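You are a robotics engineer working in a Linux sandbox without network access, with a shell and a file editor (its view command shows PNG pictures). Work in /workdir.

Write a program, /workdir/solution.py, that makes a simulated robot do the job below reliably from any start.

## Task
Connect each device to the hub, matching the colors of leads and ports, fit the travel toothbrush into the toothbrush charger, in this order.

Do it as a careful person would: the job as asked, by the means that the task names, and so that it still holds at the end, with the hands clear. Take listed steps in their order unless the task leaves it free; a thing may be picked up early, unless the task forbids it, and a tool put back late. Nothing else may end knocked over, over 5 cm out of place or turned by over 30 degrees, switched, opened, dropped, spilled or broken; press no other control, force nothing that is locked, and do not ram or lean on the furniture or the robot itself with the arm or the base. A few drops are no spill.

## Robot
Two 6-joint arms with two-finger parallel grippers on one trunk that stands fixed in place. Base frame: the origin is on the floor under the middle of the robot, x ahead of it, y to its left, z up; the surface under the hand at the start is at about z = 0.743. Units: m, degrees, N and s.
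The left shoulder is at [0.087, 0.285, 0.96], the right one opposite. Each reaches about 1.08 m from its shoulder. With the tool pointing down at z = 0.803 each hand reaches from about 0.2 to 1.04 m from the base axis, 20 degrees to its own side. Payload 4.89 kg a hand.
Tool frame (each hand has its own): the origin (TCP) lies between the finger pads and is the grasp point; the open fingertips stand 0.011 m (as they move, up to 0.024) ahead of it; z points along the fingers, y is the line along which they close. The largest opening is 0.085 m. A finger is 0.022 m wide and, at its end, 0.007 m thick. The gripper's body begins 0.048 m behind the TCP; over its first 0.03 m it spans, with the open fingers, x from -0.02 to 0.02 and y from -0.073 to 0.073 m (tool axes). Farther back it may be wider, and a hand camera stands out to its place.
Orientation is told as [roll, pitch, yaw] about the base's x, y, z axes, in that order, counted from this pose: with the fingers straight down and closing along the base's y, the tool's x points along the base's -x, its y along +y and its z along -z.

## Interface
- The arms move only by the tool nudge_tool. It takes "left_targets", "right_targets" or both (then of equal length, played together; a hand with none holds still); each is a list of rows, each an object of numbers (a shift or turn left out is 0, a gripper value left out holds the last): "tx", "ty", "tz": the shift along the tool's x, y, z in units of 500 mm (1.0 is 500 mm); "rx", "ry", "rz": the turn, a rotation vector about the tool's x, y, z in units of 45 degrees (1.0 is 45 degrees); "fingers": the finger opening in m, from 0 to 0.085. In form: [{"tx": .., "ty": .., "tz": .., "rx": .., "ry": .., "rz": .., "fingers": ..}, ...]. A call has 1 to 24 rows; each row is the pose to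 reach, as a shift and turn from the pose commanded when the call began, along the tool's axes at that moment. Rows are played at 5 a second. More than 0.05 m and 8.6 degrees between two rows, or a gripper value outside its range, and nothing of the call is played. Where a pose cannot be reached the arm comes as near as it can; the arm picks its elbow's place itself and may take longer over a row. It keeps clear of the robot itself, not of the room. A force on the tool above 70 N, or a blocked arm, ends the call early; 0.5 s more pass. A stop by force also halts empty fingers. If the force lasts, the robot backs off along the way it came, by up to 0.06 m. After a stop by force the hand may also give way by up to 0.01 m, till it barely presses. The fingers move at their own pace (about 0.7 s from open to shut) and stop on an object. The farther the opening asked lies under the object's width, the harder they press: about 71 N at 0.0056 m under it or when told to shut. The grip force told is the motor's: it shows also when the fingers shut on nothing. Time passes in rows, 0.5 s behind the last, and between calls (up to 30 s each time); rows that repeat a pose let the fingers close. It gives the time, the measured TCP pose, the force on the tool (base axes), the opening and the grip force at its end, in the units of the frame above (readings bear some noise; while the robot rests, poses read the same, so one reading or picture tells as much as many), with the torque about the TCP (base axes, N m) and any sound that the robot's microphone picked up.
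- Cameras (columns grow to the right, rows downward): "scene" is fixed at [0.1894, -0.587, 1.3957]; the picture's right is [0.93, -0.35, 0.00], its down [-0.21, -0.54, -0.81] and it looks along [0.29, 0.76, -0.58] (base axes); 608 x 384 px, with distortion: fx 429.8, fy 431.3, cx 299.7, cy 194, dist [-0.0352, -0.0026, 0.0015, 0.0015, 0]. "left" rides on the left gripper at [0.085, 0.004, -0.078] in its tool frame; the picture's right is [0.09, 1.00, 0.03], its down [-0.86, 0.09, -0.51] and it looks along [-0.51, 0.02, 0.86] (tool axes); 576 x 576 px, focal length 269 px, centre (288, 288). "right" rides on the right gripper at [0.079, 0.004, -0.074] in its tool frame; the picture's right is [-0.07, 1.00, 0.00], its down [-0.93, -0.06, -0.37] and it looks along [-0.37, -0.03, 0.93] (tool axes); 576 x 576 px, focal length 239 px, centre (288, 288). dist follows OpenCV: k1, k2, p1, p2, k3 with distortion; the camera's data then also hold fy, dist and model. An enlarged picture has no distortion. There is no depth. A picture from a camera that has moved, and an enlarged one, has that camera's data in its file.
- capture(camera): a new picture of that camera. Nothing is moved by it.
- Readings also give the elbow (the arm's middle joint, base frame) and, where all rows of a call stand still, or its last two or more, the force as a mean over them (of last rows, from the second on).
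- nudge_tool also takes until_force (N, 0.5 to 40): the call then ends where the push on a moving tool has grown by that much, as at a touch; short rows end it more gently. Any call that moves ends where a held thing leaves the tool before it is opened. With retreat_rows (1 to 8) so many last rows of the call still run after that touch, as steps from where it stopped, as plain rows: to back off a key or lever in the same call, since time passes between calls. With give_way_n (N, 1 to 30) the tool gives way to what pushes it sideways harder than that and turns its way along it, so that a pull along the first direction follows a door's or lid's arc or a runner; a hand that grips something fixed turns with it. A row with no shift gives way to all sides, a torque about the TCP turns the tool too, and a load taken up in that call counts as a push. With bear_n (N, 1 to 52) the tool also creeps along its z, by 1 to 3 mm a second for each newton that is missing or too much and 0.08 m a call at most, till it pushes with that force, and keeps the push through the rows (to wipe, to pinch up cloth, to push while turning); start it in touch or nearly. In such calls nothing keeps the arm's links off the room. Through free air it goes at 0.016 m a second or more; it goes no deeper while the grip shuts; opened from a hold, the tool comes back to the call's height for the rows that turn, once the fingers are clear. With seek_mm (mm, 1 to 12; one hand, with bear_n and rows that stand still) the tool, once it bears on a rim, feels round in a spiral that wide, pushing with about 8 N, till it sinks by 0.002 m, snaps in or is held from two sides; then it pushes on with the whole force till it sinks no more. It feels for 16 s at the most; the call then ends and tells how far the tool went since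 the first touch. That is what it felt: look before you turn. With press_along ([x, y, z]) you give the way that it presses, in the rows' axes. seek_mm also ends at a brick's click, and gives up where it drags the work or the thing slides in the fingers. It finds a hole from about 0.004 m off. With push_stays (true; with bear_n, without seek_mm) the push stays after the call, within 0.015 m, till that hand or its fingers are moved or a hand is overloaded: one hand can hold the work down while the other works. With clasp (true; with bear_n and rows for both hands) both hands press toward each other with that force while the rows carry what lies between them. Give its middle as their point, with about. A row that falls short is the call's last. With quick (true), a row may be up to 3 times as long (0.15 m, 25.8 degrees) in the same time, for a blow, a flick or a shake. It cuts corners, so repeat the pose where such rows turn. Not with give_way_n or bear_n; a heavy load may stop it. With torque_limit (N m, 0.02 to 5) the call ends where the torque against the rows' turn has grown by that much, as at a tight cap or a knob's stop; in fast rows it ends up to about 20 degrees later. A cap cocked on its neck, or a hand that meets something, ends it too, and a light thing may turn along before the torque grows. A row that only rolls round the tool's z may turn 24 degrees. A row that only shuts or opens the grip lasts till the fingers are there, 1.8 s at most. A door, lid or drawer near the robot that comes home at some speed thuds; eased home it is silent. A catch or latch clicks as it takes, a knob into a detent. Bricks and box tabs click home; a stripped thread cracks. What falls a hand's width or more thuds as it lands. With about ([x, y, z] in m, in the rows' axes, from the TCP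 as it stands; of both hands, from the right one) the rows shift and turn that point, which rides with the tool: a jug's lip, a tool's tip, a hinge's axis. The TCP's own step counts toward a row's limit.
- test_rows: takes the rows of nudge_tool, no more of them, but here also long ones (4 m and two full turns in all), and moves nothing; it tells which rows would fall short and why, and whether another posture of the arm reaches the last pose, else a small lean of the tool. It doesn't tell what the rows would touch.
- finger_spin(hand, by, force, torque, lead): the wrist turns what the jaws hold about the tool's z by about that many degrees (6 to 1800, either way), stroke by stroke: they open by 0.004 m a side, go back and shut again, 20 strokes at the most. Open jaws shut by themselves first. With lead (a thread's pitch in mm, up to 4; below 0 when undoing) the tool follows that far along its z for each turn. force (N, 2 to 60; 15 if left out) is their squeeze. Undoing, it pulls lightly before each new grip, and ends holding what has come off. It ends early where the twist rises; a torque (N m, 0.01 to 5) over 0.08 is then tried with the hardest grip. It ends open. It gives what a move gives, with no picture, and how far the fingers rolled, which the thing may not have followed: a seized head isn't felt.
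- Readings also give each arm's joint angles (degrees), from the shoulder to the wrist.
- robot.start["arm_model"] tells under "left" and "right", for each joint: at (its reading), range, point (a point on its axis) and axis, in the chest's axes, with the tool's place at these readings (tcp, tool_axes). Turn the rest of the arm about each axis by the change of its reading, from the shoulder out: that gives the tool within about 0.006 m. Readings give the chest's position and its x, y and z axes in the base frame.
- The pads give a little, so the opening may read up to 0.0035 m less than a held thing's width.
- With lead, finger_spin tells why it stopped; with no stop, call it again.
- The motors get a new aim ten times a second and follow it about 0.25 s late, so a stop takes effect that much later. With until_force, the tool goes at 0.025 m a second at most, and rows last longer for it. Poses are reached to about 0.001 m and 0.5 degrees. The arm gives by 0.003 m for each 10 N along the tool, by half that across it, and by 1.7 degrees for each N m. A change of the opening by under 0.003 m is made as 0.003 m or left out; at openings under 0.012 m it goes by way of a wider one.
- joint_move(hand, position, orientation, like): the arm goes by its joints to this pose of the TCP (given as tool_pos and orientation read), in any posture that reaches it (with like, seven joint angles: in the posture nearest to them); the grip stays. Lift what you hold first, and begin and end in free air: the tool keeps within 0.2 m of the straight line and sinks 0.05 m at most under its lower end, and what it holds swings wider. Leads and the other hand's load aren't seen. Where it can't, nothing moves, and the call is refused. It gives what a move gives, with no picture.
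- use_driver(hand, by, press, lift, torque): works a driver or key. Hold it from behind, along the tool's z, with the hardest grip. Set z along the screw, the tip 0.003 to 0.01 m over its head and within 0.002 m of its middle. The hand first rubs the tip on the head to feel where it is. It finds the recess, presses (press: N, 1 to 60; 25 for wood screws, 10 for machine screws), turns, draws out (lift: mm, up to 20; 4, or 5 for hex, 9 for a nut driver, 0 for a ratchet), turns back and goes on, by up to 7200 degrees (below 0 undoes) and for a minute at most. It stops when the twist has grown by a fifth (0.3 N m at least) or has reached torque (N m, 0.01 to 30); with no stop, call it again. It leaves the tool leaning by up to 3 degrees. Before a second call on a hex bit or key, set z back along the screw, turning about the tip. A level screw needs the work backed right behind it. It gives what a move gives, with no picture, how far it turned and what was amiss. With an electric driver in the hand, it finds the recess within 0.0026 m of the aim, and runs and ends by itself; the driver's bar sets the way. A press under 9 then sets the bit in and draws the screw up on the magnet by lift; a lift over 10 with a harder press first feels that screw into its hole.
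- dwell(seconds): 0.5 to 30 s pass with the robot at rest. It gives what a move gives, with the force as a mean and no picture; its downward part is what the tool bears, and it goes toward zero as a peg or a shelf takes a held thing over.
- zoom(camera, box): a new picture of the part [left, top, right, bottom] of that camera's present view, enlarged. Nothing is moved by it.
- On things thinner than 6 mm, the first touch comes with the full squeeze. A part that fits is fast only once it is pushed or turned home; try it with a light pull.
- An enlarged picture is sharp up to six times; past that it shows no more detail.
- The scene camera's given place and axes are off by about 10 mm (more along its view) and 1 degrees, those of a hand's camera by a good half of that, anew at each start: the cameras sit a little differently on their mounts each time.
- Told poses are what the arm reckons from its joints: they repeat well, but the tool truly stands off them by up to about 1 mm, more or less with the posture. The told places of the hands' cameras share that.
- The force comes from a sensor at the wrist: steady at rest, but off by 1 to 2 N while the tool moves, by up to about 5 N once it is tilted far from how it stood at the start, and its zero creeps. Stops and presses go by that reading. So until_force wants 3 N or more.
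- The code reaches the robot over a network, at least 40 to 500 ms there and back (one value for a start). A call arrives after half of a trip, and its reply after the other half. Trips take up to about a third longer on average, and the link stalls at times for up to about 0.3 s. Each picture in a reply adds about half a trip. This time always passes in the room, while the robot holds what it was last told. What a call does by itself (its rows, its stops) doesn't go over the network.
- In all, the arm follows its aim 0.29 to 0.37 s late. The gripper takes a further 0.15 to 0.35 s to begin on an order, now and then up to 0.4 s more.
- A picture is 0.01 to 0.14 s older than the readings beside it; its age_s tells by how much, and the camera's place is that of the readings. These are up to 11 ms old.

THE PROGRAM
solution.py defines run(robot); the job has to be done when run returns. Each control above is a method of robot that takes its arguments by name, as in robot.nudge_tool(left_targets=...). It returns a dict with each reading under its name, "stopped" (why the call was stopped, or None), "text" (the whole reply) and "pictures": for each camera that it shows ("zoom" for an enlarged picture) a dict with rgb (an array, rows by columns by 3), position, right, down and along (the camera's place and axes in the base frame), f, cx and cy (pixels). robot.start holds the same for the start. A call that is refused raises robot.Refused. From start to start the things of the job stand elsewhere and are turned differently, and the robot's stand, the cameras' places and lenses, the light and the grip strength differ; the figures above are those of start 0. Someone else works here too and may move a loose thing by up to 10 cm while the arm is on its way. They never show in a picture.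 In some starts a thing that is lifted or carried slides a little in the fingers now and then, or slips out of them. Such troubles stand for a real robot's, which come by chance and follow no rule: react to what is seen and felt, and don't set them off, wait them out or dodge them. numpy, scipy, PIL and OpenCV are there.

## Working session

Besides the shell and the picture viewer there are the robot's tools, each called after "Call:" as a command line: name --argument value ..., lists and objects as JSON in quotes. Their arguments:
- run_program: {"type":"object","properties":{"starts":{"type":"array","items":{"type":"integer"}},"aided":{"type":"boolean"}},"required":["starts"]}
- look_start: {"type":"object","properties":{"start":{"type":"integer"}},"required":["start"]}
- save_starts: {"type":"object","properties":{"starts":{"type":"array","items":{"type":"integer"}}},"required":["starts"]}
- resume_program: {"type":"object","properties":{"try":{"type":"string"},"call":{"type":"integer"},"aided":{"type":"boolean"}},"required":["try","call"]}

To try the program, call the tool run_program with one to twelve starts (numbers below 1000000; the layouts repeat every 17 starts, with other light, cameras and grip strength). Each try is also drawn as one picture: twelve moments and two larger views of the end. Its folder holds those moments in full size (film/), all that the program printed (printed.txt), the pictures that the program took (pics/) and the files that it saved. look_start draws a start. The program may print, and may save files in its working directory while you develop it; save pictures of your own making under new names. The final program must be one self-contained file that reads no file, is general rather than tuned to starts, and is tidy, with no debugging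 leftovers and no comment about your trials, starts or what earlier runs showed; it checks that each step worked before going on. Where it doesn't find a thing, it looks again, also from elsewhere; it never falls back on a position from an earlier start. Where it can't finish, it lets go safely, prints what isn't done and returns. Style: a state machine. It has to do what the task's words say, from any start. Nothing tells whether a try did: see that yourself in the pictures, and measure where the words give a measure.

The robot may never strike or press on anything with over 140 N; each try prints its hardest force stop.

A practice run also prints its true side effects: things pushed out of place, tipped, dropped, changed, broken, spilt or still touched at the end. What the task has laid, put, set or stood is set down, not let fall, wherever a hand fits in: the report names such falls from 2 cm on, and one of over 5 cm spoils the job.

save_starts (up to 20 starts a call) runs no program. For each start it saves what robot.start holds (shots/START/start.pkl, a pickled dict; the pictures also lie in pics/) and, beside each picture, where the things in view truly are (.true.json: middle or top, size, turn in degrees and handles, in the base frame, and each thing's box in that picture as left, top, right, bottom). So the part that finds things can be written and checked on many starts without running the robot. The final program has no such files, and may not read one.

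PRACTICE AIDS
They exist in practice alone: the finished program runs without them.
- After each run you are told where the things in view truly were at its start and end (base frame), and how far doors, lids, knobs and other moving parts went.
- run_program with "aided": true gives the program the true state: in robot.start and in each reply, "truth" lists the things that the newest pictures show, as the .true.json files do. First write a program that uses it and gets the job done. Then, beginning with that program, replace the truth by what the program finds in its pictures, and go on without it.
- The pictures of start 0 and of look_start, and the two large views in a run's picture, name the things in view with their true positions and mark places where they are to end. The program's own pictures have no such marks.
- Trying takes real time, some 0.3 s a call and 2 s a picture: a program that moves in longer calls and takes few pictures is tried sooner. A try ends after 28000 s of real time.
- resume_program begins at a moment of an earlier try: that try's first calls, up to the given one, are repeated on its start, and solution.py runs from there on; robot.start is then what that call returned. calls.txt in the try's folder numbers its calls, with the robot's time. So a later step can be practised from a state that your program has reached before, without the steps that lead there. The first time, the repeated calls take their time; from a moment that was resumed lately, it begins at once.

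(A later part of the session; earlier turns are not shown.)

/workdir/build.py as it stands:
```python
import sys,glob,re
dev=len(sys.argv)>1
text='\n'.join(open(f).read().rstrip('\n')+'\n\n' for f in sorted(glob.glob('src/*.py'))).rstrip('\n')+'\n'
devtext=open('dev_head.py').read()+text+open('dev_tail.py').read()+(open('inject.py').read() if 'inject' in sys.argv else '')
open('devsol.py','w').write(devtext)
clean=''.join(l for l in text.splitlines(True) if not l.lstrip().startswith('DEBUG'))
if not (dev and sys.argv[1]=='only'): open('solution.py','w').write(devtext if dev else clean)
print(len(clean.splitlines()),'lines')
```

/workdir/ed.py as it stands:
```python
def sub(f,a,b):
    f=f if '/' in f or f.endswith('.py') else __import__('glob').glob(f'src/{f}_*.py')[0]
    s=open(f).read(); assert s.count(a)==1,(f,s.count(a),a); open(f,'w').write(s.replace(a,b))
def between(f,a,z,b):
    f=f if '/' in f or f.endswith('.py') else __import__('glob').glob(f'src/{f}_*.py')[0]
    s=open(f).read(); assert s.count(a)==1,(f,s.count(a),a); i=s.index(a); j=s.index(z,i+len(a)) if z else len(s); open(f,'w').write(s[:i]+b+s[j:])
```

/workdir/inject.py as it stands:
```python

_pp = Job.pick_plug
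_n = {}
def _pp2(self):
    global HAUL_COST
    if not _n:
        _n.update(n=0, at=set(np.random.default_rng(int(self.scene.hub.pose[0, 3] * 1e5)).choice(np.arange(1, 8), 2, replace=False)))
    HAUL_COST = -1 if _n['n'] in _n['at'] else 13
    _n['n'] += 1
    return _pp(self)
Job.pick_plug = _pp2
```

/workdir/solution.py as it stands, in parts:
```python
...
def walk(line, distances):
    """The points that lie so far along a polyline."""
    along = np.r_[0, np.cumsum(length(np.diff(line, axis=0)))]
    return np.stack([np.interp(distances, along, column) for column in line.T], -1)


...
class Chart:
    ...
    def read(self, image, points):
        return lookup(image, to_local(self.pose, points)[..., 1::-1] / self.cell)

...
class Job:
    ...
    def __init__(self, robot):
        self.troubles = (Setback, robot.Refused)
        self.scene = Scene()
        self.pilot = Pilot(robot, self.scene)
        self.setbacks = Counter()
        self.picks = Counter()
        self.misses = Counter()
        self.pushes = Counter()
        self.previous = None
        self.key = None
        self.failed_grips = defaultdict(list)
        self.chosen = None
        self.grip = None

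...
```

```bash
cd /workdir && sed -n 540,1100p solution.py
```

```text
GUARDED_TURN_PER_CALL = 45


def finger_reach(opening):
    """How far the fingertips stand beyond the grasp point."""
    return 0.024 - 0.013 * (opening / FULLY_OPEN) ** 3


def balls(start, end, count, radius):
    """A line of spheres, as rows of x, y, z and radius."""
    return np.c_[np.linspace(start, end, count), np.full(count, radius)]


def gripper_spheres(opening):
    """Spheres that fill the gripper and wrist, in the hand's frame."""
    half, tip, share = opening / 2, -finger_reach(opening), opening / FULLY_OPEN
    pad, knuckle = half + 0.0033, (0.005, 0.058 + 0.005 * share, 0.066 + 0.02 * share)
    quarter = np.vstack([
        balls((0.0077, pad, tip + 0.0033), (0.0077, pad, tip + 0.036), 6, 0.0034),
        (0.002, pad, tip + 0.0033, 0.0034),
        balls((0.002, half + 0.008, tip + 0.012), (0.002, half + 0.008, tip + 0.036), 4, 0.006),
        balls((0.005, half + 0.009, tip + 0.046), (0.005, half + 0.018, tip + 0.048), 2, 0.009),
        balls((0.005, half + 0.026, tip + 0.05), knuckle, 5, 0.010),
        balls((0.009, half + 0.007, tip + 0.064), (0.009, 0.013, 0.07), 3, 0.011),
        balls((0, 0.015, 0.068), (0, 0.022, 0.09), 2, 0.023),
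        balls((0.024, 0.006, 0.112), (0.006, 0.024, 0.112), 2, 0.018),
    ])
    mirrored = [quarter * (x, y, 1, 1) for x in (-1, 1) for y in (-1, 1)]
    return np.vstack(mirrored + [
        balls((0, 0, 0.135), (0, 0, 0.27), 5, 0.046),
        balls((0.044, -0.008, 0.092), (0.044, 0.008, 0.092), 2, 0.017),
        balls((0.044, -0.008, 0.11), (0.044, 0.008, 0.11), 2, 0.017),
    ])


class Linkage:
    """Closed-form model of an arm in its elbow-up posture."""

    def __init__(self, model, chest):
        points = np.array(model["point"]) + chest
        side = np.array(model["axis"][1])
        tcp, tool = np.array(model["tcp"]) + chest, np.array(model["tool_axes"])[2]
        self.base = points[0]
        self.hand_length = (tcp - points[5]) @ tool
        wrist = tcp - self.hand_length * tool
        self.offset = (wrist - self.base) @ side
        joints = np.array([points[1], points[3], points[4], wrist])
        self.upper, self.fore, self.wrist_length = length(np.cross(np.diff(joints, axis=0), side))

    def heading(self, poses):
        """Bearing of the plane in which the arm folds."""
        out = (place(poses) + self.hand_length * poses[..., :3, 2] - self.base)[..., :2]
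        return bearing(out) - np.degrees(np.arcsin(np.clip(self.offset / length(out), -1, 1)))

    def solve(self, poses):
        """For hand poses: whether each is reached, its wrist twist, and spheres along the arm."""
        ahead, up = poses[:, :3, 0], poses[:, :3, 2]
        wrist = place(poses) + self.hand_length * up
        side = direction(self.heading(poses) + 90)
        link = unit(np.cross(side, up))
        bend = wrist - self.wrist_length * link
        cuff = bend - self.offset * side
        span = length(cuff - self.base)
        twist = np.degrees(np.arctan2((np.cross(link, ahead) * up).sum(1), (link * ahead).sum(1)))
        reached = ((span > 0.162) & (span < 0.985 * (self.upper + self.fore))
                   & (length((wrist - self.base)[:, :2]) > abs(self.offset) + 0.025)
                   & (np.abs((side * up).sum(1)) < 0.94) & (np.abs(twist) < 166))
        out = unit(cuff - self.base)
        along = (span ** 2 + self.upper ** 2 - self.fore ** 2) / (2 * span)
        rise = np.sqrt(np.maximum(self.upper ** 2 - along ** 2, 0))
        elbow = self.base + out * along[:, None] + np.cross(out, side) * rise[:, None]
        centres = np.concatenate([np.linspace(wrist, bend - 0.02 * link, 4),
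                                  np.linspace(bend, cuff - 0.15 * self.offset * side, 4),
                                  np.linspace(cuff, elbow, 8)])
        return reached, twist, np.moveaxis(centres, 0, 1)


class Hand:
    """One arm with its gripper and camera."""
    ARM_RADIUS = 0.055
    ARM_OVER_TABLE = 0.08
    SHOULDER_SWEEP = 0.22

    def __init__(self, robot, side):
        self.robot, self.side = robot, side
        self.outward = 1 if side == "left" else -1
        self.linkage = Linkage(robot.start["arm_model"][side], robot.start["chest position"])
        # Found by calibration: the arm's offset against the other, and the camera's on its mount.
        self.bias = np.zeros(3)
        self.mount_error = np.eye(4)
        self.reply = robot.start
        self.snaps_heard = 0
        picture = robot.start["pictures"][side]
        self.told_mount = inverse(self.pose) @ camera_pose(picture)
        self.focal, self.size = picture["f"], picture["rgb"].shape[0]

    @property
    def pose(self):
        roll, pitch, yaw = self.reply[self.side + "_orientation"]
        return frame(self.reply[self.side + "_tool_pos"] + self.bias, yaw, -pitch, roll)

    @property
    def opening(self):
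        return min(max(self.reply[self.side + "_grip_width"], 0.0), FULLY_OPEN)

    @property
    def force(self):
        return np.array(self.reply[self.side + "_ft_force"])

    @property
    def mount(self):
        return self.told_mount @ self.mount_error

    def spheres(self, opening):
        camera = to_world(self.mount, -0.02 * Z)
        return np.vstack([gripper_spheres(opening), (*camera, 0.03),
                          balls(camera, (-0.035, 0, 0.12), 4, 0.012)])

    def pads(self):
        """The finger pads as they stand now."""
        half, tip = self.opening / 2 + 0.0003, -finger_reach(self.opening)
        return [Box(self.pose, (-PAD_HALF_WIDTH, y, tip),
                    (PAD_HALF_WIDTH, y + PAD_THICKNESS, tip + 0.04))
                for y in (half, -half - PAD_THICKNESS)]

    def path(self, waypoints, step):
        """Poses at most a step apart along straight lines, within the wrist's range of twist."""
        corners = []
        for pose in waypoints:
            yaw, lean, roll = angles(pose)
            heading = self.linkage.heading(pose)
            corners.append(np.r_[place(pose), heading + wrap(yaw - heading), lean, roll])
        legs = []
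        for start, end in zip(corners, corners[1:]):
            turn = min(7.0, 400 * step)
            count = max(length((end - start)[:3]) / step, np.abs(end - start)[3:].sum() / turn, 1)
            legs += [np.linspace(start, end, int(np.ceil(count)) + 1)[1:], end[None]]
        values = np.vstack(legs)
        return frame(values[:, :3], *values[:, 3:].T)

    def play(self, motions, fingers=None, **options):
        """Run rows, given as poses in the hand's own frame; False if the call was stopped."""
        rows = []
        for motion in motions:
            turn = Rotation.from_matrix(motion[:3, :3]).as_rotvec(degrees=True)
            values = np.r_[place(motion) * TOOL_AXES / 0.5, turn * TOOL_AXES / 45]
            rows.append(dict(zip(("tx", "ty", "tz", "rx", "ry", "rz"), values.tolist())))
            if fingers is not None:
                rows[-1]["fingers"] = float(fingers)
        self.reply = self.robot.nudge_tool(**{self.side + "_targets": rows}, **options)
        self.snaps_heard += len(re.findall(r"^heard.*(snap|click)", self.reply["text"], re.M))
        return not self.reply["stopped"]

    def move(self, goals, step=FAST, fingers=None, **options):
        """Move through poses; False if a call was stopped on the way."""
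        poses = self.path([self.pose, *goals], step)
        shares = np.full(len(poses), 1 / ROWS_PER_CALL)
        if "until_force" in options:
            turns = Rotation.from_matrix((inverse(poses[:-1]) @ poses[1:])[:, :3, :3]).magnitude()
            shares[1:] = np.maximum(shares[1:], np.degrees(turns) / GUARDED_TURN_PER_CALL)
        calls = np.floor((np.cumsum(shares) - shares / 2) / shares.sum() * np.ceil(shares.sum()))
        for chunk in np.split(poses, 1 + np.flatnonzero(np.diff(calls))):
            if not self.play(inverse(self.pose) @ [*chunk, chunk[-1]], fingers, **options):
                return False
        return True

    def go(self, goals, step=FAST, fingers=None, **options):
        """Move through poses and insist on arriving."""
        if not self.move(goals, step, fingers, **options):
            raise Setback(f"the {self.side} hand was {self.reply['stopped']}")
        if length(place(self.pose) - place(goals[-1])) > 0.01:
            raise Setback(f"the {self.side} hand fell short of its goal")

    def grip(self, opening):
        self.play([np.eye(4)] * 2, opening)

    def squeeze(self):
        """Shut the fingers; True if there is something between them."""
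        self.grip(0.0)
        return self.opening > 0.0002

    def capture(self):
        return View(self, self.robot.capture(camera=self.side)["pictures"][self.side])

    def zoom(self, target, radius):
        """An enlarged view of what lies within a radius of the target."""
        local = to_local(self.pose @ self.mount, target)
        scale = self.focal / max(local[2], 0.02)
        half = int(np.clip(radius * scale, self.size / 12, self.size / 2))
        middle = np.clip(self.size / 2 + scale * local[:2], half, self.size - half).astype(int)
        box = np.r_[middle - half, middle + half].tolist()
        return View(self, self.robot.zoom(camera=self.side, box=box)["pictures"]["zoom"])


# ------------------------------------------------------------------------------------ scene

HUB_SOLIDS = [((0, -0.078, 0), (0.072, 0.078, 0.056)),
              ((0.02, -0.097, 0), (0.05, 0.097, 0.005))]
BASE_SOLIDS = [((0, -0.035, 0), (0.07, 0.035, 0.048)),
               ((0.024, -0.053, 0), (0.046, 0.053, 0.005))]
CUP_SOLIDS = [((0.014, -0.021, 0), (0.056, 0.021, CUP_RIM))]
# Room for whichever other device it is: a handle with a nozzle, a tank or a mirror.
DEVICE_SOLIDS = [((0.005, -0.012, 0), (0.03, 0.012, 0.126)),
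                 ((0.002, -0.005, 0.12), (0.022, 0.005, 0.191)),
                 ((0.031, -0.031, 0), (0.07, 0.031, 0.141)),
                 ((0.034, -0.048, 0.09), (0.06, 0.048, 0.191))]
WALL_SOLIDS = [((TABLE_BACK, -2, -1), (2, 2, 2)),
               ((-2, TABLE_SIDE + 0.05, -1), (2, 2, 2))]
TRUNK = Box(np.eye(4), (-0.3, -0.3, 0), (0.13, 0.3, 1.15))


@dataclass
class Scene:
    """What is known of the table and the things on it.

    Plugs go by colour and kind, overlaps of cords by lower colour, upper colour and sense.
    """
    hub: Body = None
    devices: dict = field(default_factory=dict)
    charger: Body = None
    brush: Body = None
    plugs: dict = field(default_factory=dict)
    cords: dict = field(default_factory=dict)
    overlaps: frozenset = frozenset()
    seated: set = field(default_factory=set)

    @staticmethod
    def footing(device):
        return device.pose @ frame(-Z * STRIPE_HEIGHT * device.scale)

    @property
    def row(self):
        return self.footing(self.hub)

    @property
    def table(self):
        return self.row[2, 3] if self.hub else TABLE_GUESS

    @property
    def facing(self):
        return angles(self.row)[0] if self.hub else 0.0

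    @property
    def loose(self):
        return [key for key in PLUGS if key not in self.seated]

    def socket_owner(self, key):
        colour, kind = key
        return self.hub if kind == FLAT else self.devices[colour]

    def seated_plug(self, key):
        """A plug as it sits when it is home in its port."""
        owner = self.socket_owner(key)
        middle = np.array([-PLUG_LENGTH / 2, owner.shape.places[key[0]], PORT_ABOVE_STRIPE])
        return Body(PlugShape(*key), owner.pose @ frame(middle * owner.scale), owner.scale)

    def in_port(self, key, plug):
        """Whether a plug has its nose in its port, home or not."""
        out, *aside = to_local(self.seated_plug(key).pose, plug.point(X * PLUG_LENGTH / 2))
        return length(aside) < 0.003 and out > PLUG_LENGTH / 2 - PLUG_NOSE

    def swap_ends(self, key):
        """Put right that a plug was taken for the one at the other end of its lead."""
        swap = {key: partner_of(key), partner_of(key): key}
        self.plugs = {swap.get(end, end): plug for end, plug in self.plugs.items()}

    def cup(self, height, device=None):
        """A point on the axis of the charger's cup."""
        return (device or self.charger).point((CUP_DEPTH_IN_DEVICE, 0, height - STRIPE_HEIGHT))

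    def cord_points(self):
        """Points along all the cords, as if these lay flat on the table."""
        lines = [resample(line, 400) + Z * (self.table + 0.004) for line in self.cords.values()]
        return np.vstack([np.zeros((0, 3)), *lines])

    def fixtures(self):
        """The hub and the devices, which are screwed to the table."""
        parts = [(self.hub, HUB_SOLIDS)] if self.hub else []
        parts += [(device, BASE_SOLIDS + (CUP_SOLIDS if device is self.charger else DEVICE_SOLIDS))
                  for device in self.devices.values()]
        return [Box(self.footing(body), low, high, body.scale)
                for body, solids in parts for low, high in solids]

    def brush_solids(self):
        if self.brush is None:
            return []
        return [Box(self.brush.pose, (-r, -r, -BAND_HEIGHT), (r, r, top - BAND_HEIGHT),
                    self.brush.scale)
                for r, top in ((BRUSH_RADIUS, BRUSH_HANDLE + 0.01), (0.009, BRUSH_LENGTH))]

    def plug_solids(self, keys):
        halves = {kind: np.array([PLUG_LENGTH, width, PLUG_HEIGHT]) / 2
                  for kind, width in PLUG_WIDTH.items()}
        return [Box(plug.pose, -halves[key[1]], halves[key[1]], plug.scale)
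                for key, plug in self.plugs.items() if key in keys]

    def room(self):
        walls = [Box(self.row, low, high) for low, high in WALL_SOLIDS] if self.hub else []
        return [TRUNK] + walls + self.fixtures()

    def obstacles(self):
        return self.room() + self.brush_solids()


def gap_to(boxes, points):
    return np.min([box.distance(points) for box in boxes], 0)


def line_of_sight(yaw, slant):
    """The direction that slants from straight down toward a bearing."""
    return direction(yaw) * np.sin(np.radians(slant)) - Z * np.cos(np.radians(slant))


class Pilot:
    """Moves one hand at a time, clear of the other and of what stands on the table."""

    def __init__(self, robot, scene):
        self.scene = scene
        self.hands = [Hand(robot, "left"), Hand(robot, "right")]

    def other(self, hand):
        return self.hands[hand is self.hands[0]]

    def by_nearness(self, *points):
        """Both hands, first the one that has the shorter reach to these points."""
        return sorted(self.hands, key=lambda hand: length(points - hand.linkage.base).max())

    def clearance(self, hand, poses, opening, boxes=None, load=()):
        """For each pose, the gap between arm and obstacles; -1 where it is out of reach."""
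        poses = np.reshape(poses, (-1, 4, 4))
        reached, _, arm = hand.linkage.solve(poses)
        spheres = np.vstack([hand.spheres(opening), *load])
        centres = spheres[:, :3] @ poses[:, :3, :3].transpose(0, 2, 1) + place(poses)[:, None]
        radii = np.r_[spheres[:, 3], np.full(arm.shape[1], hand.ARM_RADIUS)]
        centres = np.hstack([centres, arm])
        off_shoulder = (centres - self.other(hand).linkage.base) * (1, 1, 0.5)
        gaps = np.minimum(gap_to(boxes or self.scene.obstacles(), centres),
                          length(off_shoulder) - hand.SHOULDER_SWEEP)
        over_table = arm[..., 2] - self.scene.table - hand.ARM_OVER_TABLE
        return np.where(reached, np.hstack([gaps - radii, over_table]).min(1), -1)

    def clearest(self, hand, routes, opening, boxes=None, load=()):
        """The route that keeps best off the obstacles, earlier ones preferred, and its gap."""
        gaps = [self.clearance(hand, hand.path(route, 0.012), opening, boxes, load)
                for route in routes]
        crowding = [np.sum(np.maximum(0.012 - gap, 0) ** 2 + np.maximum(-gap, 0))
                    + 4e-5 * rank / len(routes) for rank, gap in enumerate(gaps)]
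        best = int(np.argmin(crowding))
        return routes[best], gaps[best].min()

    def way_up(self, hand, pose, opening, first=0.03):
        """The clearest route from a pose up to the safe height, and its gap."""
        ahead, left = self.scene.row[:3, :2].T
        draws = [first * pose[:3, 2], first * Z, (first + 0.04) * pose[:3, 2]]
        swerves = [0 * Z, -0.04 * ahead, 0.03 * left, -0.03 * left, 0.04 * ahead]
        routes = []
        for swerve, draw in itertools.product(swerves, draws):
            free = shifted(pose, draw + swerve)
            top = max(self.scene.table + SAFE_HEIGHT, free[2, 3])
            routes.append([pose, shifted(pose, draw), free, at_height(free, top)])
        return self.clearest(hand, routes, opening)

    def rise(self, hand):
        height = self.scene.table + SAFE_HEIGHT
        if hand.pose[2, 3] > height - 0.01:
            return
        if self.scene.devices:
            hand.go(self.way_up(hand, hand.pose, hand.opening)[0][1:], 2 * SLOW)
        else:
            hand.go([at_height(hand.pose, height)])

    def park(self, hand, away_from=None):
        """Wait over the hand's own side of the table, farther out if a point is to be left free."""
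        spots = self.scene.row @ frame([(-0.1, side * hand.outward, SURVEY_HEIGHT)
                                        for side in (0.46, 0.55, 0.72)])
        spot = spots[0]
        for farther in spots[1:]:
            crowded = away_from is not None and (spot[1, 3] - away_from[1]) * hand.outward < 0.3
            if crowded and self.clearance(hand, farther, FULLY_OPEN)[0] > 0.02:
                spot = farther
        beyond = away_from is not None and (hand.pose[1, 3] - spot[1, 3]) * hand.outward > 0
        parked = length(place(spots if beyond else spot) - place(hand.pose)).min() < 0.01
        if not parked:
            self.rise(hand)
            hand.move([spot], fingers=FULLY_OPEN)

    def fly(self, hand, pose, fingers=FULLY_OPEN):
        """Go to a pose at or above the safe height, with the other hand out of the way."""
        if self.scene.hub:
            self.park(self.other(hand), place(pose))
        self.rise(hand)
        hand.move([pose], fingers=fingers)

    def vantages(self, hand, target, sight, yaw, lean, roll=0.0, height=SAFE_HEIGHT):
        """Poses, turned as given, from which the camera sees a target along a line of sight."""
        poses = frame(Z * (self.scene.table + height), yaw, lean, roll)
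        eyes = place(poses @ hand.mount)
        return shifted(poses, target + sight * (eyes[..., 2:] - target[2]) / sight[2] - eyes)

    def viewpoint(self, hand, target, sight, height):
        """The handiest pose from which a hand sees a target along a line of sight, if any."""
        yaws, leans, _ = lattice(np.arange(-180, 180, 15), (-12, 0, 12, 25, 35), 0).reshape(-1, 3).T
        poses = self.vantages(hand, target, sight, self.scene.facing + yaws, leans, height=height)
        ahead, aside, _ = np.degrees(np.arcsin(np.clip(sight @ poses[:, :3, :3], -1, 1))).T
        turn = np.abs(wrap(self.scene.facing + yaws - angles(hand.pose)[0]))
        effort = turn + np.abs(yaws) + np.abs(ahead - 14) + 0.3 * leans + 20 * (leans < 0)
        usable = (ahead > -8) & (ahead < 26) & (np.abs(aside) < 27)
        usable[usable] = self.clearance(hand, poses[usable], FULLY_OPEN) > 0.01
        return poses[np.where(usable, effort, np.inf).argmin()] if usable.any() else None

    def look(self, hand, target, radius, sight, height=SAFE_HEIGHT):
        """An enlarged view of a target; if need be from the other hand, or from more above."""
        lookers = hand, self.other(hand)
        for steepenings, looker in itertools.product(((0, 0.3), (0.8, 2)), lookers):
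            for steepening in steepenings:
                pose = self.viewpoint(looker, target, unit(sight - Z * steepening), height)
                if pose is not None:
                    self.fly(looker, pose)
                    return looker.zoom(target, radius)
        raise Setback(f"neither hand can get a view of {np.round(target, 2)}")


# ---------------------------------------------------------------------------- finding the row

LEVEL = 1e-4
CALIBRATION_VIEWS = [
    # Bearing and slant of the line of sight; yaw, lean and roll of the hand.
    (-35, 40, -70, 25, 0), (15, 40, -35, 25, 20), (35, 42, 0, 15, 0), (10, 40, 10, 25, 22),
    (0, 40, 0, 42, 0), (0, 30, 0, 5, 0), (-10, 40, -10, 25, -22), (-35, 42, 0, 15, 0),
    (-15, 40, 35, 25, -20), (35, 40, 70, 25, 0),
]


def stripe_patches(y):
    bar = (y - 0.010, y + 0.010)
    return [((-0.0015, 0.0015), bar, 1), ((0.006, 0.012), bar, -1), ((-0.012, -0.006), bar, -0.4),
            ((-0.003, 0.003), (y - 0.028, y - 0.021), -0.4),
            ((-0.003, 0.003), (y + 0.021, y + 0.028), -0.4)]


def match_stripes(view, chart, shape, yaws):
    """The best places for a set of stripes in a chart of one view."""
    layers = [(view.sample(view.mask[colour], chart.points) / len(shape.places), stripe_patches(y))
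              for colour, y in shape.places.items()]
    return chart.search(layers, yaws, 0.45, 0.03)


def fit_stripes(body, view):
    """Stripes fitted to one view alone, from a place that may be off by a few centimetres."""
    chart = Chart(body.pose, (-0.05, 0.05), (-0.12, 0.12), 0.001)
    spread = (0.004, 0.004, 0.004, 2, 2, 3, 0.05)
    fits = [fit(replace(body, pose=match.pose), [view], spread)
            for match in match_stripes(view, chart, body.shape, (-3, 0, 3))[:1]]
    return best_supported(fits + [replace(body, support=0)])


def dark_spots(views):
    """Places on the table that are dark in all views over about the hub's size."""
    chart = Chart(frame(Z * (TABLE_GUESS + 0.03)), (0.35, 1.0), (-0.5, 0.5), 0.005)
    dark = np.min([view.sample(view.grey < 0.55 * np.percentile(view.grey, 70), chart.points)
                   for view in views], 0)
    patches = [((-0.025, 0.025), (-0.06, 0.06), 1), ((-0.12, -0.08), (-0.06, 0.06), -1)]
    return chart.search([(dark, patches)], [0], 0.25, 0.12)


def find_hub(pilot, attempt):
    """The hub, roughly placed: a dark box with a stripe of each colour on its front."""
    ahead, lean = [(0.42, 15), (0.55, 5), (0.36, 25)][attempt % 3]
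    for hand in pilot.hands:
        pilot.rise(hand)
    for hand in sorted(pilot.hands, key=lambda hand: -hand.pose[1, 3] * hand.outward):
        pilot.fly(hand, frame((ahead, 0.33 * hand.outward, TABLE_GUESS + 0.36),
                              -30 * hand.outward, lean))
    for spot in dark_spots([hand.capture() for hand in pilot.hands])[:3]:
        front = at_height(shifted(spot.pose, -0.03 * X), TABLE_GUESS + STRIPE_HEIGHT)
        hand = pilot.by_nearness(place(front))[attempt % 2]
        view = pilot.look(hand, place(front), 0.13, line_of_sight(0, 38))
        chart = Chart(front, (-0.08, 0.08), (-0.15, 0.15), 0.0015)
        shapes = [Stripes(dict(zip(order, HUB_PORT_PITCH * np.array([1, 0, -1]))))
                  for order in itertools.permutations(COLOURS)]
        found = [Body(shape, match.pose, support=match.score) for shape in shapes
                 for match in match_stripes(view, chart, shape, np.arange(-30, 31, 3))]
        if found:
            hub = fit_stripes(best_supported(found), view)
            if hub.support > 0.5:
                return replace(hub, pose=frame(place(hub.pose), angles(hub.pose)[0]))
    raise Setback("the hub is not in sight")


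def calibrate(pilot, hand):
    """Find how a camera sits on its hand from views of the hub; returns the hub as it sees it."""
    scene, sightings = pilot.scene, []
    hub, target = scene.hub, place(scene.hub.pose)
    for bearing_, slant, yaw, lean, roll in CALIBRATION_VIEWS:
        sight = line_of_sight(scene.facing + bearing_, slant)
        pilot.fly(hand, pilot.vantages(hand, target, sight, scene.facing + yaw, lean, roll))
        view = hand.zoom(target, 0.09)
        seen = fit_stripes(hub, view)
        if seen.support > 0.5:
            sightings += sight_edges(seen, [view], 0.0008)[0]
    if len({id(sighting.view) for sighting in sightings}) < len(CALIBRATION_VIEWS) - 3:
        raise Setback(f"the {hand.side} camera saw too little of the hub")
    spread = (0.03, 0.03, 0.03, LEVEL, LEVEL, 3, 0.05) + (0.008,) * 3 + (0.8,) * 3
    change = None
    for softness in (0.01, 0.002, 0.0005):
        change = adjust(hub, sightings, spread, softness, change)
    hand.mount_error = hand.mount_error @ small_motion(change[7:])
    return varied(hub, change)


def measure_device(pilot, hand, guess):
    target, facing = place(guess.pose), pilot.scene.facing
    views = [pilot.look(hand, target, 0.04, line_of_sight(facing + yaw, 40)) for yaw in (-25, 25)]
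    return fit(guess, views, (0.003, 0.005, 0.001, LEVEL, LEVEL, 0.3, 0.05))


def find_devices(pilot, attempt):
    """Add each device that stands in line with the hub, found by its stripe, to the scene."""
    scene = pilot.scene
    sight = line_of_sight(scene.facing + (0, 30, -30)[attempt % 3], 38)
    for distance, hand in itertools.product((0.235, 0.47), pilot.hands[::-1]):
        missing = [colour for colour in COLOURS if colour not in scene.devices]
        if not missing:
            return
        stretch = scene.hub.pose @ frame(Y * distance * hand.outward)
        view = pilot.look(hand, place(stretch), 0.14, sight)
        chart = Chart(stretch, (-0.04, 0.04), (-0.15, 0.15), 0.001)
        for colour in missing:
            shape = Stripes({colour: 0.0})
            for match in match_stripes(view, chart, shape, [0])[:2]:
                if abs(to_local(scene.row, place(match.pose))[0]) < 0.015:
                    device = measure_device(pilot, hand, Body(shape, match.pose))
                    if device.support > 0.55:
                        scene.devices[colour] = device
                        break
    if len(scene.devices) < len(COLOURS):
        raise Setback("a device is not in sight")


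def rim_contrast(view, centre, scale):
    """How strongly the edges of a cup's rim show all round a point."""
    radii = scale * np.arange(CUP_RADII[0] - 0.001, CUP_RADII[1] + 0.002, 0.0005)
    spokes = direction(np.arange(0, 360, 3))[:, None] * radii[:, None]
    grey = ndimage.uniform_filter1d(view.sample(view.grey, centre + spokes), 15, 0, mode="wrap")
    steps = np.abs(grey[:, 2:] - grey[:, :-2]).max(1) / (grey.mean() + 1)
    return np.percentile(steps, 25)


def find_charger(pilot, attempt):
    """The device that carries an open cup."""
    scene, contrast = pilot.scene, {}
    for colour, device in sorted(scene.devices.items(), key=lambda item: -item[1].pose[1, 3]):
        rim = scene.cup(CUP_RIM, device)
        sight = line_of_sight(scene.facing + 120 * attempt, 10)
        view = pilot.look(pilot.by_nearness(rim)[0], rim, 0.05, sight)
        contrast[colour] = rim_contrast(view, rim, device.scale)
    second, best = sorted(contrast, key=contrast.get)[-2:]
    if contrast[best] < 2 * contrast[second]:
        raise Setback("the charger cannot be told from the other devices")
    return scene.devices[best]
```

```bash
cd /workdir && sed -n 1100,1452p solution.py
```

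```text
# ------------------------------------------------------------------- finding the loose things

CORD_STEP = 0.008
CORD_LENGTHS = (0.33, 0.48)
PLUG_PATCHES = [((-0.011, 0.011), (-0.005, 0.005), 1), ((-0.027, -0.016), (-0.002, 0.002), 0.3),
                ((0.019, 0.026), (-0.006, 0.006), -0.3), ((-0.011, 0.011), (0.014, 0.019), -0.25),
                ((-0.011, 0.011), (-0.019, -0.014), -0.25)]
SEARCH_STATIONS = [(0.06, -0.33), (-0.14, -0.3), (-0.12, 0), (0.2, 0), (0.2, -0.4),
                   (0.15, 0.35), (-0.12, 0.35)]


def opened(mask, radius):
    return cv2.morphologyEx(mask.astype(np.uint8), cv2.MORPH_OPEN, disc(radius)) > 0


def overhead_views(pilot, attempt):
    """Pictures of the table's middle and both its sides."""
    scene = pilot.scene
    inner = min(pilot.hands, key=lambda hand: abs(to_local(scene.row, place(hand.pose))[1]))
    sight = line_of_sight(scene.facing + (0, 50, -50)[attempt % 3], 30 if attempt else 3)
    views = [pilot.look(inner, to_world(scene.row, (-0.14, 0, 0)), 0.28, sight, SURVEY_HEIGHT)]
    for hand in pilot.hands:
        pilot.park(hand)
    return views + [hand.zoom(to_world(scene.row, (-0.11, 0.33 * hand.outward, 0)), 0.29)
                    for hand in pilot.hands]


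def colour_maps(scene, views):
    """A chart of the table, and where each colour shows on it in the steepest unblocked view."""
    chart = Chart(scene.row @ frame(Z * PLUG_HEIGHT / 2), (-0.42, 0.18), (-0.62, 0.62), 0.0015)
    screens = scene.fixtures() + scene.brush_solids() + scene.plug_solids(scene.seated)
    steepness = []
    for view in views:
        free = ~view.paint([box.corners() for box in screens], grow=1)
        steepness.append(unit(view.eye - chart.points)[..., 2] * view.sample(free, chart.points))
    best, seen = np.argmax(steepness, 0), np.max(steepness, 0) > 0.3
    maps = {}
    for colour in COLOURS:
        image = seen * np.choose(best, [view.sample(view.mask[colour], chart.points)
                                        for view in views])
        maps[colour] = image * ~opened(image > 0.5, 0.018 / chart.cell)
    return chart, maps


def views_of(point, views, screens):
    """The views that show a point, the nearest first."""
    showing = [view for view in views if view.frames(view.project(point), 20)
               and not hidden(screens, point, view.eye)]
    return sorted(showing, key=lambda view: length(view.eye - point))


def locate_plugs(scene, colour, chart, image, views):
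    """The loose plugs of a lead, told apart by how well the outline of each kind fits."""
    keys = [key for key in scene.loose if key[0] == colour]
    screens = scene.fixtures() + scene.brush_solids()
    spread = (0.004, 0.004, 0.001, 1, 2, 8, 0.005)
    options = []
    for match in chart.search([(image, PLUG_PATCHES)], np.arange(0, 360, 12), 0.55, 0.024)[:4]:
        showing = views_of(place(match.pose), views, screens)[:1]
        options.append({key: best_supported([
            fit(replace(scene.seated_plug(key), pose=match.pose @ frame(yaw=yaw)), showing,
                spread, (0.004, 0.002), screens) for yaw in (0, 180)]) for key in keys})
    choices = [{key: option[key] for key, option in zip(keys, picked)
                if option and option[key].support > 0.3}
               for picked in itertools.permutations(options + [None] * len(keys), len(keys))]
    return max(choices, key=lambda choice: sum(plug.support for plug in choice.values()))


def trace_cord(chart, image, first, last=None):
    """The smooth line through a colour map from one plug's tail to the other's, or to its end."""
    nearness = 1 / (1 + (ndimage.distance_transform_edt(image < 0.4) / 2) ** 2)
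    start, *ends = (plug.point(-X * PLUG_TAIL) * (1, 1, 0) for plug in (first, last) if plug)
    turns = np.linspace(-36, 36, 13)
    paths, yaws, scores = start[None, None], angles(first.pose)[:1] + 180, np.zeros(1)
    best, best_score = None, -np.inf
    for along in np.arange(CORD_STEP, CORD_LENGTHS[1], CORD_STEP):
        parents = np.repeat(np.arange(len(paths)), len(turns))
        yaws = (yaws[:, None] + turns).ravel()
        tips = paths[parents, -1] + CORD_STEP * direction(yaws)
        fresh = length(paths[parents] - tips[:, None]).min(1) > 0.6 * CORD_STEP
        scores = (scores[:, None] - (turns / 50) ** 2 - 0.4).ravel()
        scores += fresh * chart.read(nearness, tips)
        if last:
            scores -= np.maximum(along + length(tips - ends) - CORD_LENGTHS[1], 0) / 0.004
        order = np.argsort(-scores)
        states = np.c_[tips[:, :2] / 0.003, wrap(yaws) / 12].round()[order]
        keep = order[np.sort(np.unique(states, axis=0, return_index=True)[1])[:500]]
        paths = np.hstack([paths[parents[keep]], tips[keep, None]])
        yaws, scores, finish = yaws[keep], scores[keep], scores[keep]
        if last:
            finish -= (length(paths[:, -1] - ends) / 0.004 + 100 * (along < CORD_LENGTHS[0])
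                       + np.abs(wrap(yaws - angles(last.pose)[0])) / 20)
        if finish.max() > best_score:
            best, best_score = paths[finish.argmax()], finish.max()
    return np.vstack([best[:-1], *ends])


def find_overlaps(cords, chart, maps):
    """At each crossing of two cords, the one whose colour shows there lies on top."""
    for lower, upper in itertools.permutations(cords, 2):
        for point, sense in zip(*crossings(planar(cords[lower]), planar(cords[upper]))):
            spot = (point.real, point.imag, 0) + lattice(*[(-0.001, 0, 0.001)] * 2, 0)
            if chart.read(maps[upper] - maps[lower], spot).mean() > 0:
                yield lower, upper, sense


def still_shows(body, views, screens):
    """False if the views that should show a coloured body show little of it there."""
    shares = []
    for view in views_of(place(body.pose), views, screens):
        colour, outline = body.shape.outlines(to_local(body.pose, view.eye) / body.scale)[0]
        polygon = view.project(body.point(outline)).round().astype(np.int32)
        inside = cv2.fillPoly(np.zeros(view.grey.shape, np.uint8), [polygon], 1)
        inside = cv2.erode(inside, disc(1)) > 0
        if inside.sum() > 20:
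            shares.append(view.mask[colour][inside].mean())
    return not shares or max(shares) > 0.3


def survey_leads(scene, views):
    """Bring the places of the plugs and the runs of the cords up to date."""
    scene.seated = {key for key in scene.seated
                    if still_shows(scene.seated_plug(key), views, scene.obstacles())}
    scene.plugs = {key: scene.seated_plug(key) for key in scene.seated}
    scene.cords, (chart, maps) = {}, colour_maps(scene, views)
    for colour, image in maps.items():
        if any(key[0] == colour for key in scene.loose):
            scene.plugs.update(locate_plugs(scene, colour, chart, image, views))
        if all((colour, kind) in scene.plugs for kind in KINDS):
            ends = [scene.plugs[colour, kind] for kind in KINDS]
            scene.cords[colour] = trace_cord(chart, image, *ends)
    scene.overlaps = frozenset(find_overlaps(scene.cords, chart, maps))


def band_blobs(view, pixel_size):
    """The middles of the stout blobs that have the band's colour, the largest first."""
    blobs = opened(view.mask[BRUSH_COLOUR], 0.004 / pixel_size).astype(np.uint8)
    _, _, stats, middles = cv2.connectedComponentsWithStats(blobs)
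    return middles[1:][np.argsort(-stats[1:, cv2.CC_STAT_AREA])]


def band_guesses(scene, view):
    """For each blob of its colour, the standing or lying toothbrush that explains it best."""
    scale, screens = scene.charger.scale, scene.fixtures()
    guesses = []
    for pixel in band_blobs(view, view.pixel_size(view.on_level(
            np.array(view.grey.shape) / 2, scene.table)))[:6]:
        standing = frame(view.on_level(pixel, scene.table + BAND_HEIGHT * scale))
        standing = shifted(standing, BRUSH_RADIUS * direction(bearing(place(standing) - view.eye)))
        top = view.on_level(pixel, scene.table + 1.6 * BRUSH_RADIUS * scale)
        lying = frame(top - 0.6 * Z * BRUSH_RADIUS * scale, np.arange(0, 180, 20), -90)
        guesses.append(best_supported([fit_brush(Body(BandShape(), pose, scale), [view], screens)
                                       for pose in (standing, *lying)]))
    return sorted(guesses, key=lambda body: -body.support)


def upright(brush):
    return tilt_of(brush.pose) < 11


def fit_brush(guess, views, screens):
    if upright(guess):
        spread = (0.006, 0.006, 0.0005, 0.3, 0.3, LEVEL, 0.005)
    else:
        spread = (0.002, 0.006, 0.006, 12, 3, LEVEL, 0.005)
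    return fit(guess, views, spread, (0.008, 0.004, 0.002, 0.001), screens)


def fit_leaning_brush(guess, views, screens):
    """The toothbrush at any height and tilt, begun where the rays to its band come together."""
    across, moments = np.zeros((3, 3)), np.zeros(3)
    for view in views:
        blobs = band_blobs(view, view.pixel_size(place(guess.pose)))
        for ray in view.rays(blobs[:1]):
            across += np.eye(3) - np.outer(ray, ray)
            moments += view.eye - ray * (ray @ view.eye)
    if np.linalg.eigvalsh(across)[0] < 0.02:
        return replace(guess, support=0)
    centre = np.linalg.solve(across, moments)
    starts = [frame(centre, yaw, -tilt) for tilt in (25, 50, 75) for yaw in range(0, 360, 45)]
    return best_supported([
        fit(replace(guess, pose=pose), views, (0.008, 0.008, 0.008, 15, 15, LEVEL, 0.005),
            (0.012, 0.008, 0.004, 0.002, 0.001), screens) for pose in starts])


def sights_around(scene, target, slant, screens):
    """Two or three lines of sight to a target, well apart and as little blocked as can be."""
    around = target + lattice(*[(-0.008, 0, 0.008)] * 2, 0.004)
    blocked = {yaw: hidden(screens, around, target - 0.3 * line_of_sight(yaw, slant)).mean()
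               for yaw in scene.facing + np.array([-105, 0, 105, -65, 65, -38, 38, 180, -145, 145])}
    yaws = []
    for yaw in sorted(blocked, key=blocked.get):
        wanted = len(yaws) < (2 if blocked[yaw] else 3)
        if wanted and all(abs(wrap(yaw - other)) > 35 for other in yaws):
            yaws.append(yaw)
    return [line_of_sight(yaw, slant) for yaw in sorted(yaws)]


def handle_contrast(brush, views):
    """How much brighter than its surroundings the place of the toothbrush's thick end is."""
    axis = np.outer(np.linspace(0.006, 0.034, 12) - BAND_HEIGHT, Z)
    contrast = 0
    for view in views:
        across = BRUSH_RADIUS * direction(bearing(to_local(brush.pose, view.eye)) + 90)
        for offset, weight in ((-1.5, -1), (-0.65, 1), (0.65, 1), (1.5, -1)):
            contrast += weight * view.sample(view.grey, brush.point(axis + offset * across)).mean()
    return contrast


def measure_brush(pilot, guess):
    """The toothbrush as seen from several sides, with its foot told from its head."""
    scene, target, screens = pilot.scene, place(guess.pose), pilot.scene.fixtures()
    views = [pilot.look(pilot.by_nearness(target)[0], target, 0.085, sight)
             for sight in sights_around(scene, target, 35, screens)]
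    brush = fit_brush(guess, views, screens)
    if brush.support < 0.65:
        brush = best_supported([brush, fit_leaning_brush(guess, views, screens)])
    if upright(brush):
        return brush
    flipped = replace(brush, pose=brush.pose @ frame(roll=180))
    possible = [body for body in (brush, flipped)
                if body.point(Z * (BRUSH_LENGTH - BAND_HEIGHT))[2] > scene.table - 0.01]
    return max(possible or [brush], key=lambda body: handle_contrast(body, views))


def brush_candidates(pilot, attempt):
    """Where the toothbrush may be: as last known, then as seen near there and anywhere else."""
    scene = pilot.scene
    stations = [to_world(scene.row, (*spot, BAND_HEIGHT)) for spot in SEARCH_STATIONS]
    if scene.brush:
        yield scene.brush
        stations.insert(0, place(at_height(scene.brush.pose, scene.table)))
    sight = line_of_sight(scene.facing + (0, 50, -50)[attempt % 3], 25)
    for station in stations:
        view = pilot.look(pilot.by_nearness(station)[0], station, 0.2, sight, SURVEY_HEIGHT)
        yield from [guess for guess in band_guesses(scene, view)[:2]
                    if guess.support > (0.2 if attempt else 0.4)]
    yield Body(BandShape(), frame(scene.cup(CUP_FLOOR + BAND_HEIGHT)), scene.charger.scale)


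def find_brush(pilot, attempt):
    for guess in brush_candidates(pilot, attempt):
        brush = measure_brush(pilot, guess)
        if brush.support > 0.55:
            return brush
    raise Setback("the toothbrush is not in sight")


def fit_loose_plug(homes, guess, views, screens):
    """That one of these plugs which best explains the views, in its port or lying in any way."""
    def fitted(home, poses):
        return [fit(replace(home, pose=pose), views, (0.004, 0.004, 0.003, 12, 8, 8, 0.005),
                    screens=screens) for pose in poses]

    yaws, _, rolls = lattice((0, 180), 0, (0, 40, 90, -40)).reshape(-1, 3).T
    fits = []
    for home in homes:
        if length(place(guess)[:2] - place(home.pose)[:2]) < 0.03:
            fits += fitted(home, home.pose @ frame([0 * X, -0.006 * X]))
    for lean, rise in ((0, 0), (-30, 0.006), (30, 0.006), (0, 0.016)):
        middles = place(guess) + np.outer(rise + 0.002 * (rolls != 0), Z)
        for home in homes:
            fits += fitted(home, frame(middles, angles(guess)[0] + yaws, lean, rolls))
        if best_supported(fits).support > 0.75:
            break
    return max(fits, key=lambda plug: plug.support - abs(wrap(4 * angles(plug.pose)[2])) / 3000)


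def inspect_plug(pilot, hand, key):
    """A loose plug as measured from close by, and the points taken up by leads around it.

    Seen from so near, it may turn out to be the plug at the lead's other end.
    """
    if key not in pilot.scene.plugs:
        raise Setback(f"the {name_of(key)} is not in sight")
    scene, guess = pilot.scene, pilot.scene.plugs[key].pose
    screens = scene.obstacles() + scene.plug_solids(scene.seated)
    views = [pilot.look(hand, place(guess) + 0.01 * Z, 0.075, sight)
             for sight in sights_around(scene, place(guess), 27, screens)]
    homes = [scene.seated_plug(end) for end in scene.loose if end[0] == key[0]]
    plug = fit_loose_plug(homes, guess, views, screens)
    if plug.support < 0.45:
        raise Setback(f"the {name_of(key)} is not where it was seen")
    return plug, clutter_around(plug, views, scene.table)


def clutter_around(plug, views, table):
    """Points near a plug that the views agree to be part of a cord or of another plug."""
    level = frame((*place(plug.pose)[:2], table), angles(plug.pose)[0])
    local = lattice(np.arange(-0.068, 0.058, 0.001), np.arange(-0.033, 0.033, 0.001),
                    np.arange(0.0015, 0.056, 0.0012)).reshape(-1, 3)
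    past_tail = -local[:, 0] - PLUG_TAIL * plug.scale
    own_cord = ((past_tail > -0.003) & (np.abs(local[:, 1]) < 0.003 + 0.35 * past_tail)
                & (local[:, 2] < plug.point(-X * PLUG_TAIL)[2] - table + 0.004))
    points, on_plug, votes = to_world(level, local), 0, []
    for view in views:
        size = view.pixel_size(place(plug.pose))
        pixels = view.project(points)
        outline = view.paint([plug.point(solid) for solid in plug.shape.solids], 0.001 / size)
        on_plug = on_plug + lookup(outline, pixels)
        votes.append([lookup(cv2.erode(mask.astype(np.uint8), disc(0.0007 / size)), pixels) > 0.5
                      for mask in view.mask.values()])
    votes, most = np.array(votes), min(2, len(views))
    coloured = votes.any(1).all(0) & (votes.sum(0).max(0) >= most)
    foreign = votes[:, [colour != plug.shape.colour for colour in COLOURS]].all(0).any(0)
    return points[foreign | coloured & ~own_cord & (on_plug < most - 0.5)]


def inspect_cord(pilot, key):
    """The free piece of cord nearest to a plug, pointing to it, and the length of lead between."""
    scene, (colour, _) = pilot.scene, key
    if partner_of(key) not in scene.plugs:
        raise Setback(f"the {colour} lead cannot be followed")
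    chart, maps = colour_maps(scene, overhead_views(pilot, 0))
    line = trace_cord(chart, maps.pop(colour), scene.plugs[partner_of(key)])
    poses = frame(line[1:-1] + Z * (scene.table + CORD_WIDTH), bearing(line[2:] - line[:-2]))
    rests = np.mean(CORD_LENGTHS) + PLUG_TAIL - CORD_STEP * np.arange(len(poses))
    depths = to_local(scene.row, place(poses))[:, 0]
    room = chart.read(ndimage.distance_transform_edt(sum(maps.values()) < 0.4), place(poses))
    free = ((depths > TABLE_FRONT + 0.04) & (depths < CARRY_DEPTH) & (room * chart.cell > 0.02)
            & (rests > 0.08) & (rests < 0.3))
    for pose, rest in zip(poses[free][::-4], rests[free][::-4]):
        hand = pilot.by_nearness(place(pose))[0]
        views = [pilot.look(hand, place(pose), 0.075, sight)
                 for sight in sights_around(scene, place(pose), 27, scene.obstacles())]
        piece = fit(Body(CordShape(colour), pose), views, (0.001, 0.006, 0.01, LEVEL, 8, 8, 0.1),
                    (0.012, 0.006, 0.003, 0.0015))
        if piece.support > 0.45:
            return piece, rest
    raise Setback(f"no piece of the {colour} cord lies free")


def measure_seated_plug(scene, key, views):
    """A plug in its port, which may stand out of it by some millimetres."""
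    home = scene.seated_plug(key)
    return best_supported([
        fit(replace(home, pose=home.pose @ frame(-X * out)), views,
            (0.003, 0.002, 0.0003, 1, 2, 3, 0.005), (0.003, 0.0015, 0.001))
        for out in (0, 0.005)])


# ------------------------------------------------------------------------ planning the order

CORD_LINKS = 20
CORD_STIFFNESS = 0.15
STRAIN_RELIEF = 30.0
LIFTED_LINKS = 3
PLUG_DRAG = 6.0
CARRY_HEIGHT = 0.052
# A lead that is held at both ends may stand up in an arch.
HEIGHT_OVER_ARCHES = 0.095
```

```bash
cd /workdir && python3 - <<'E'
from ed import *
import re,glob
for f in glob.glob('src/*.py'):
    t=open(f).read(); u=re.sub(r'\n{4,}','\n\n\n',t)
    if u!=t: open(f,'w').write(u); print('fixed',f)
sub('5','for bearing_, slant, yaw','for heading, slant, yaw')
sub('5','scene.facing + bearing_, slant','scene.facing + heading, slant')
sub('9','self.troubles = (Setback, robot.Refused)','self.troubles = (Setback, robot.Refused, ValueError, cv2.error)')
E
python3 build.py; python3 -m pyflakes solution.py 2>&1 | head; awk 'length>100' solution.py | head; python3 - <<'E'
import re,ast,collections
t=open('/workdir/solution.py').read()
tree=ast.parse(t)
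names=set()
for n in ast.walk(tree):
    if isinstance(n,(ast.FunctionDef,ast.ClassDef)): names.add(n.name)
for n in tree.body:
    if isinstance(n,ast.Assign):
        for x in ast.walk(n):
            if isinstance(x,ast.Name) and isinstance(x.ctx,ast.Store): names.add(x.id)
c=collections.Counter(re.findall(r'\w+',t))
print('once:',[n for n in names if c[n]<2 and c[n.upper()]<2])
# unused locals / args
for f in ast.walk(tree):
    if isinstance(f,ast.FunctionDef):
        st={x.id for x in ast.walk(f) if isinstance(x,ast.Name) and isinstance(x.ctx,ast.Store)}|{a.arg for a in f.args.args}
        ld={x.id for x in ast.walk(f) if isinstance(x,ast.Name) and isinstance(x.ctx,ast.Load)}
        u=st-ld-{'_','self'}
        if u: print(f.name,u)
print(re.findall(r'\n{4,}',t), 'DEBUG' in t, 'truth' in t, 'open(' in t)
E
grep -n "#" solution.py | grep -v -- "-----" | cut -c1-130
```

```text
fixed src/2_vision.py
2345 lines
python3.13: No module named pyflakes
once: []
outlines {'eye'}
[] False False False
22:# Hue and least saturation of each lead colour.
27:# Nominal sizes; the scale of each thing is measured.
48:# Rough table height in the base frame, and the table's extent in the row frame.
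51:# With its grasp point this high above the table, a hand passes over everything.
538:# The force reading drifts as the hand turns, so a call that watches it turns only so far.
626:        # Found by calibration: the arm's offset against the other, and the camera's on its mount.
740:# Room for whichever other device it is: a handle with a nozzle, a tank or a mirror.
965:    # Bearing and slant of the line of sight; yaw, lean and roll of the hand.
1450:# A lead that is held at both ends may stand up in an arch.
1608:# Ways to take a thing, each with what speaks against it.
1625:# A twisted cord may hold its plug askew; the closing fingers square up a small roll.
1817:# Yaw, lean and roll for each row of a rocking press.
1819:# A flat plug that stood on its edge tips onto its face when let go at this roll.
2053:# A plug is home once it has snapped in, or had this many pushes, and shows no wider gap.
2055:# Where every grip on a plug costs more than this, it is drawn out by its cord.
```

```bash
cd /workdir && cp solution.py runs/clean_028.py && cp -r src src_028
```

```text
(no output)
```

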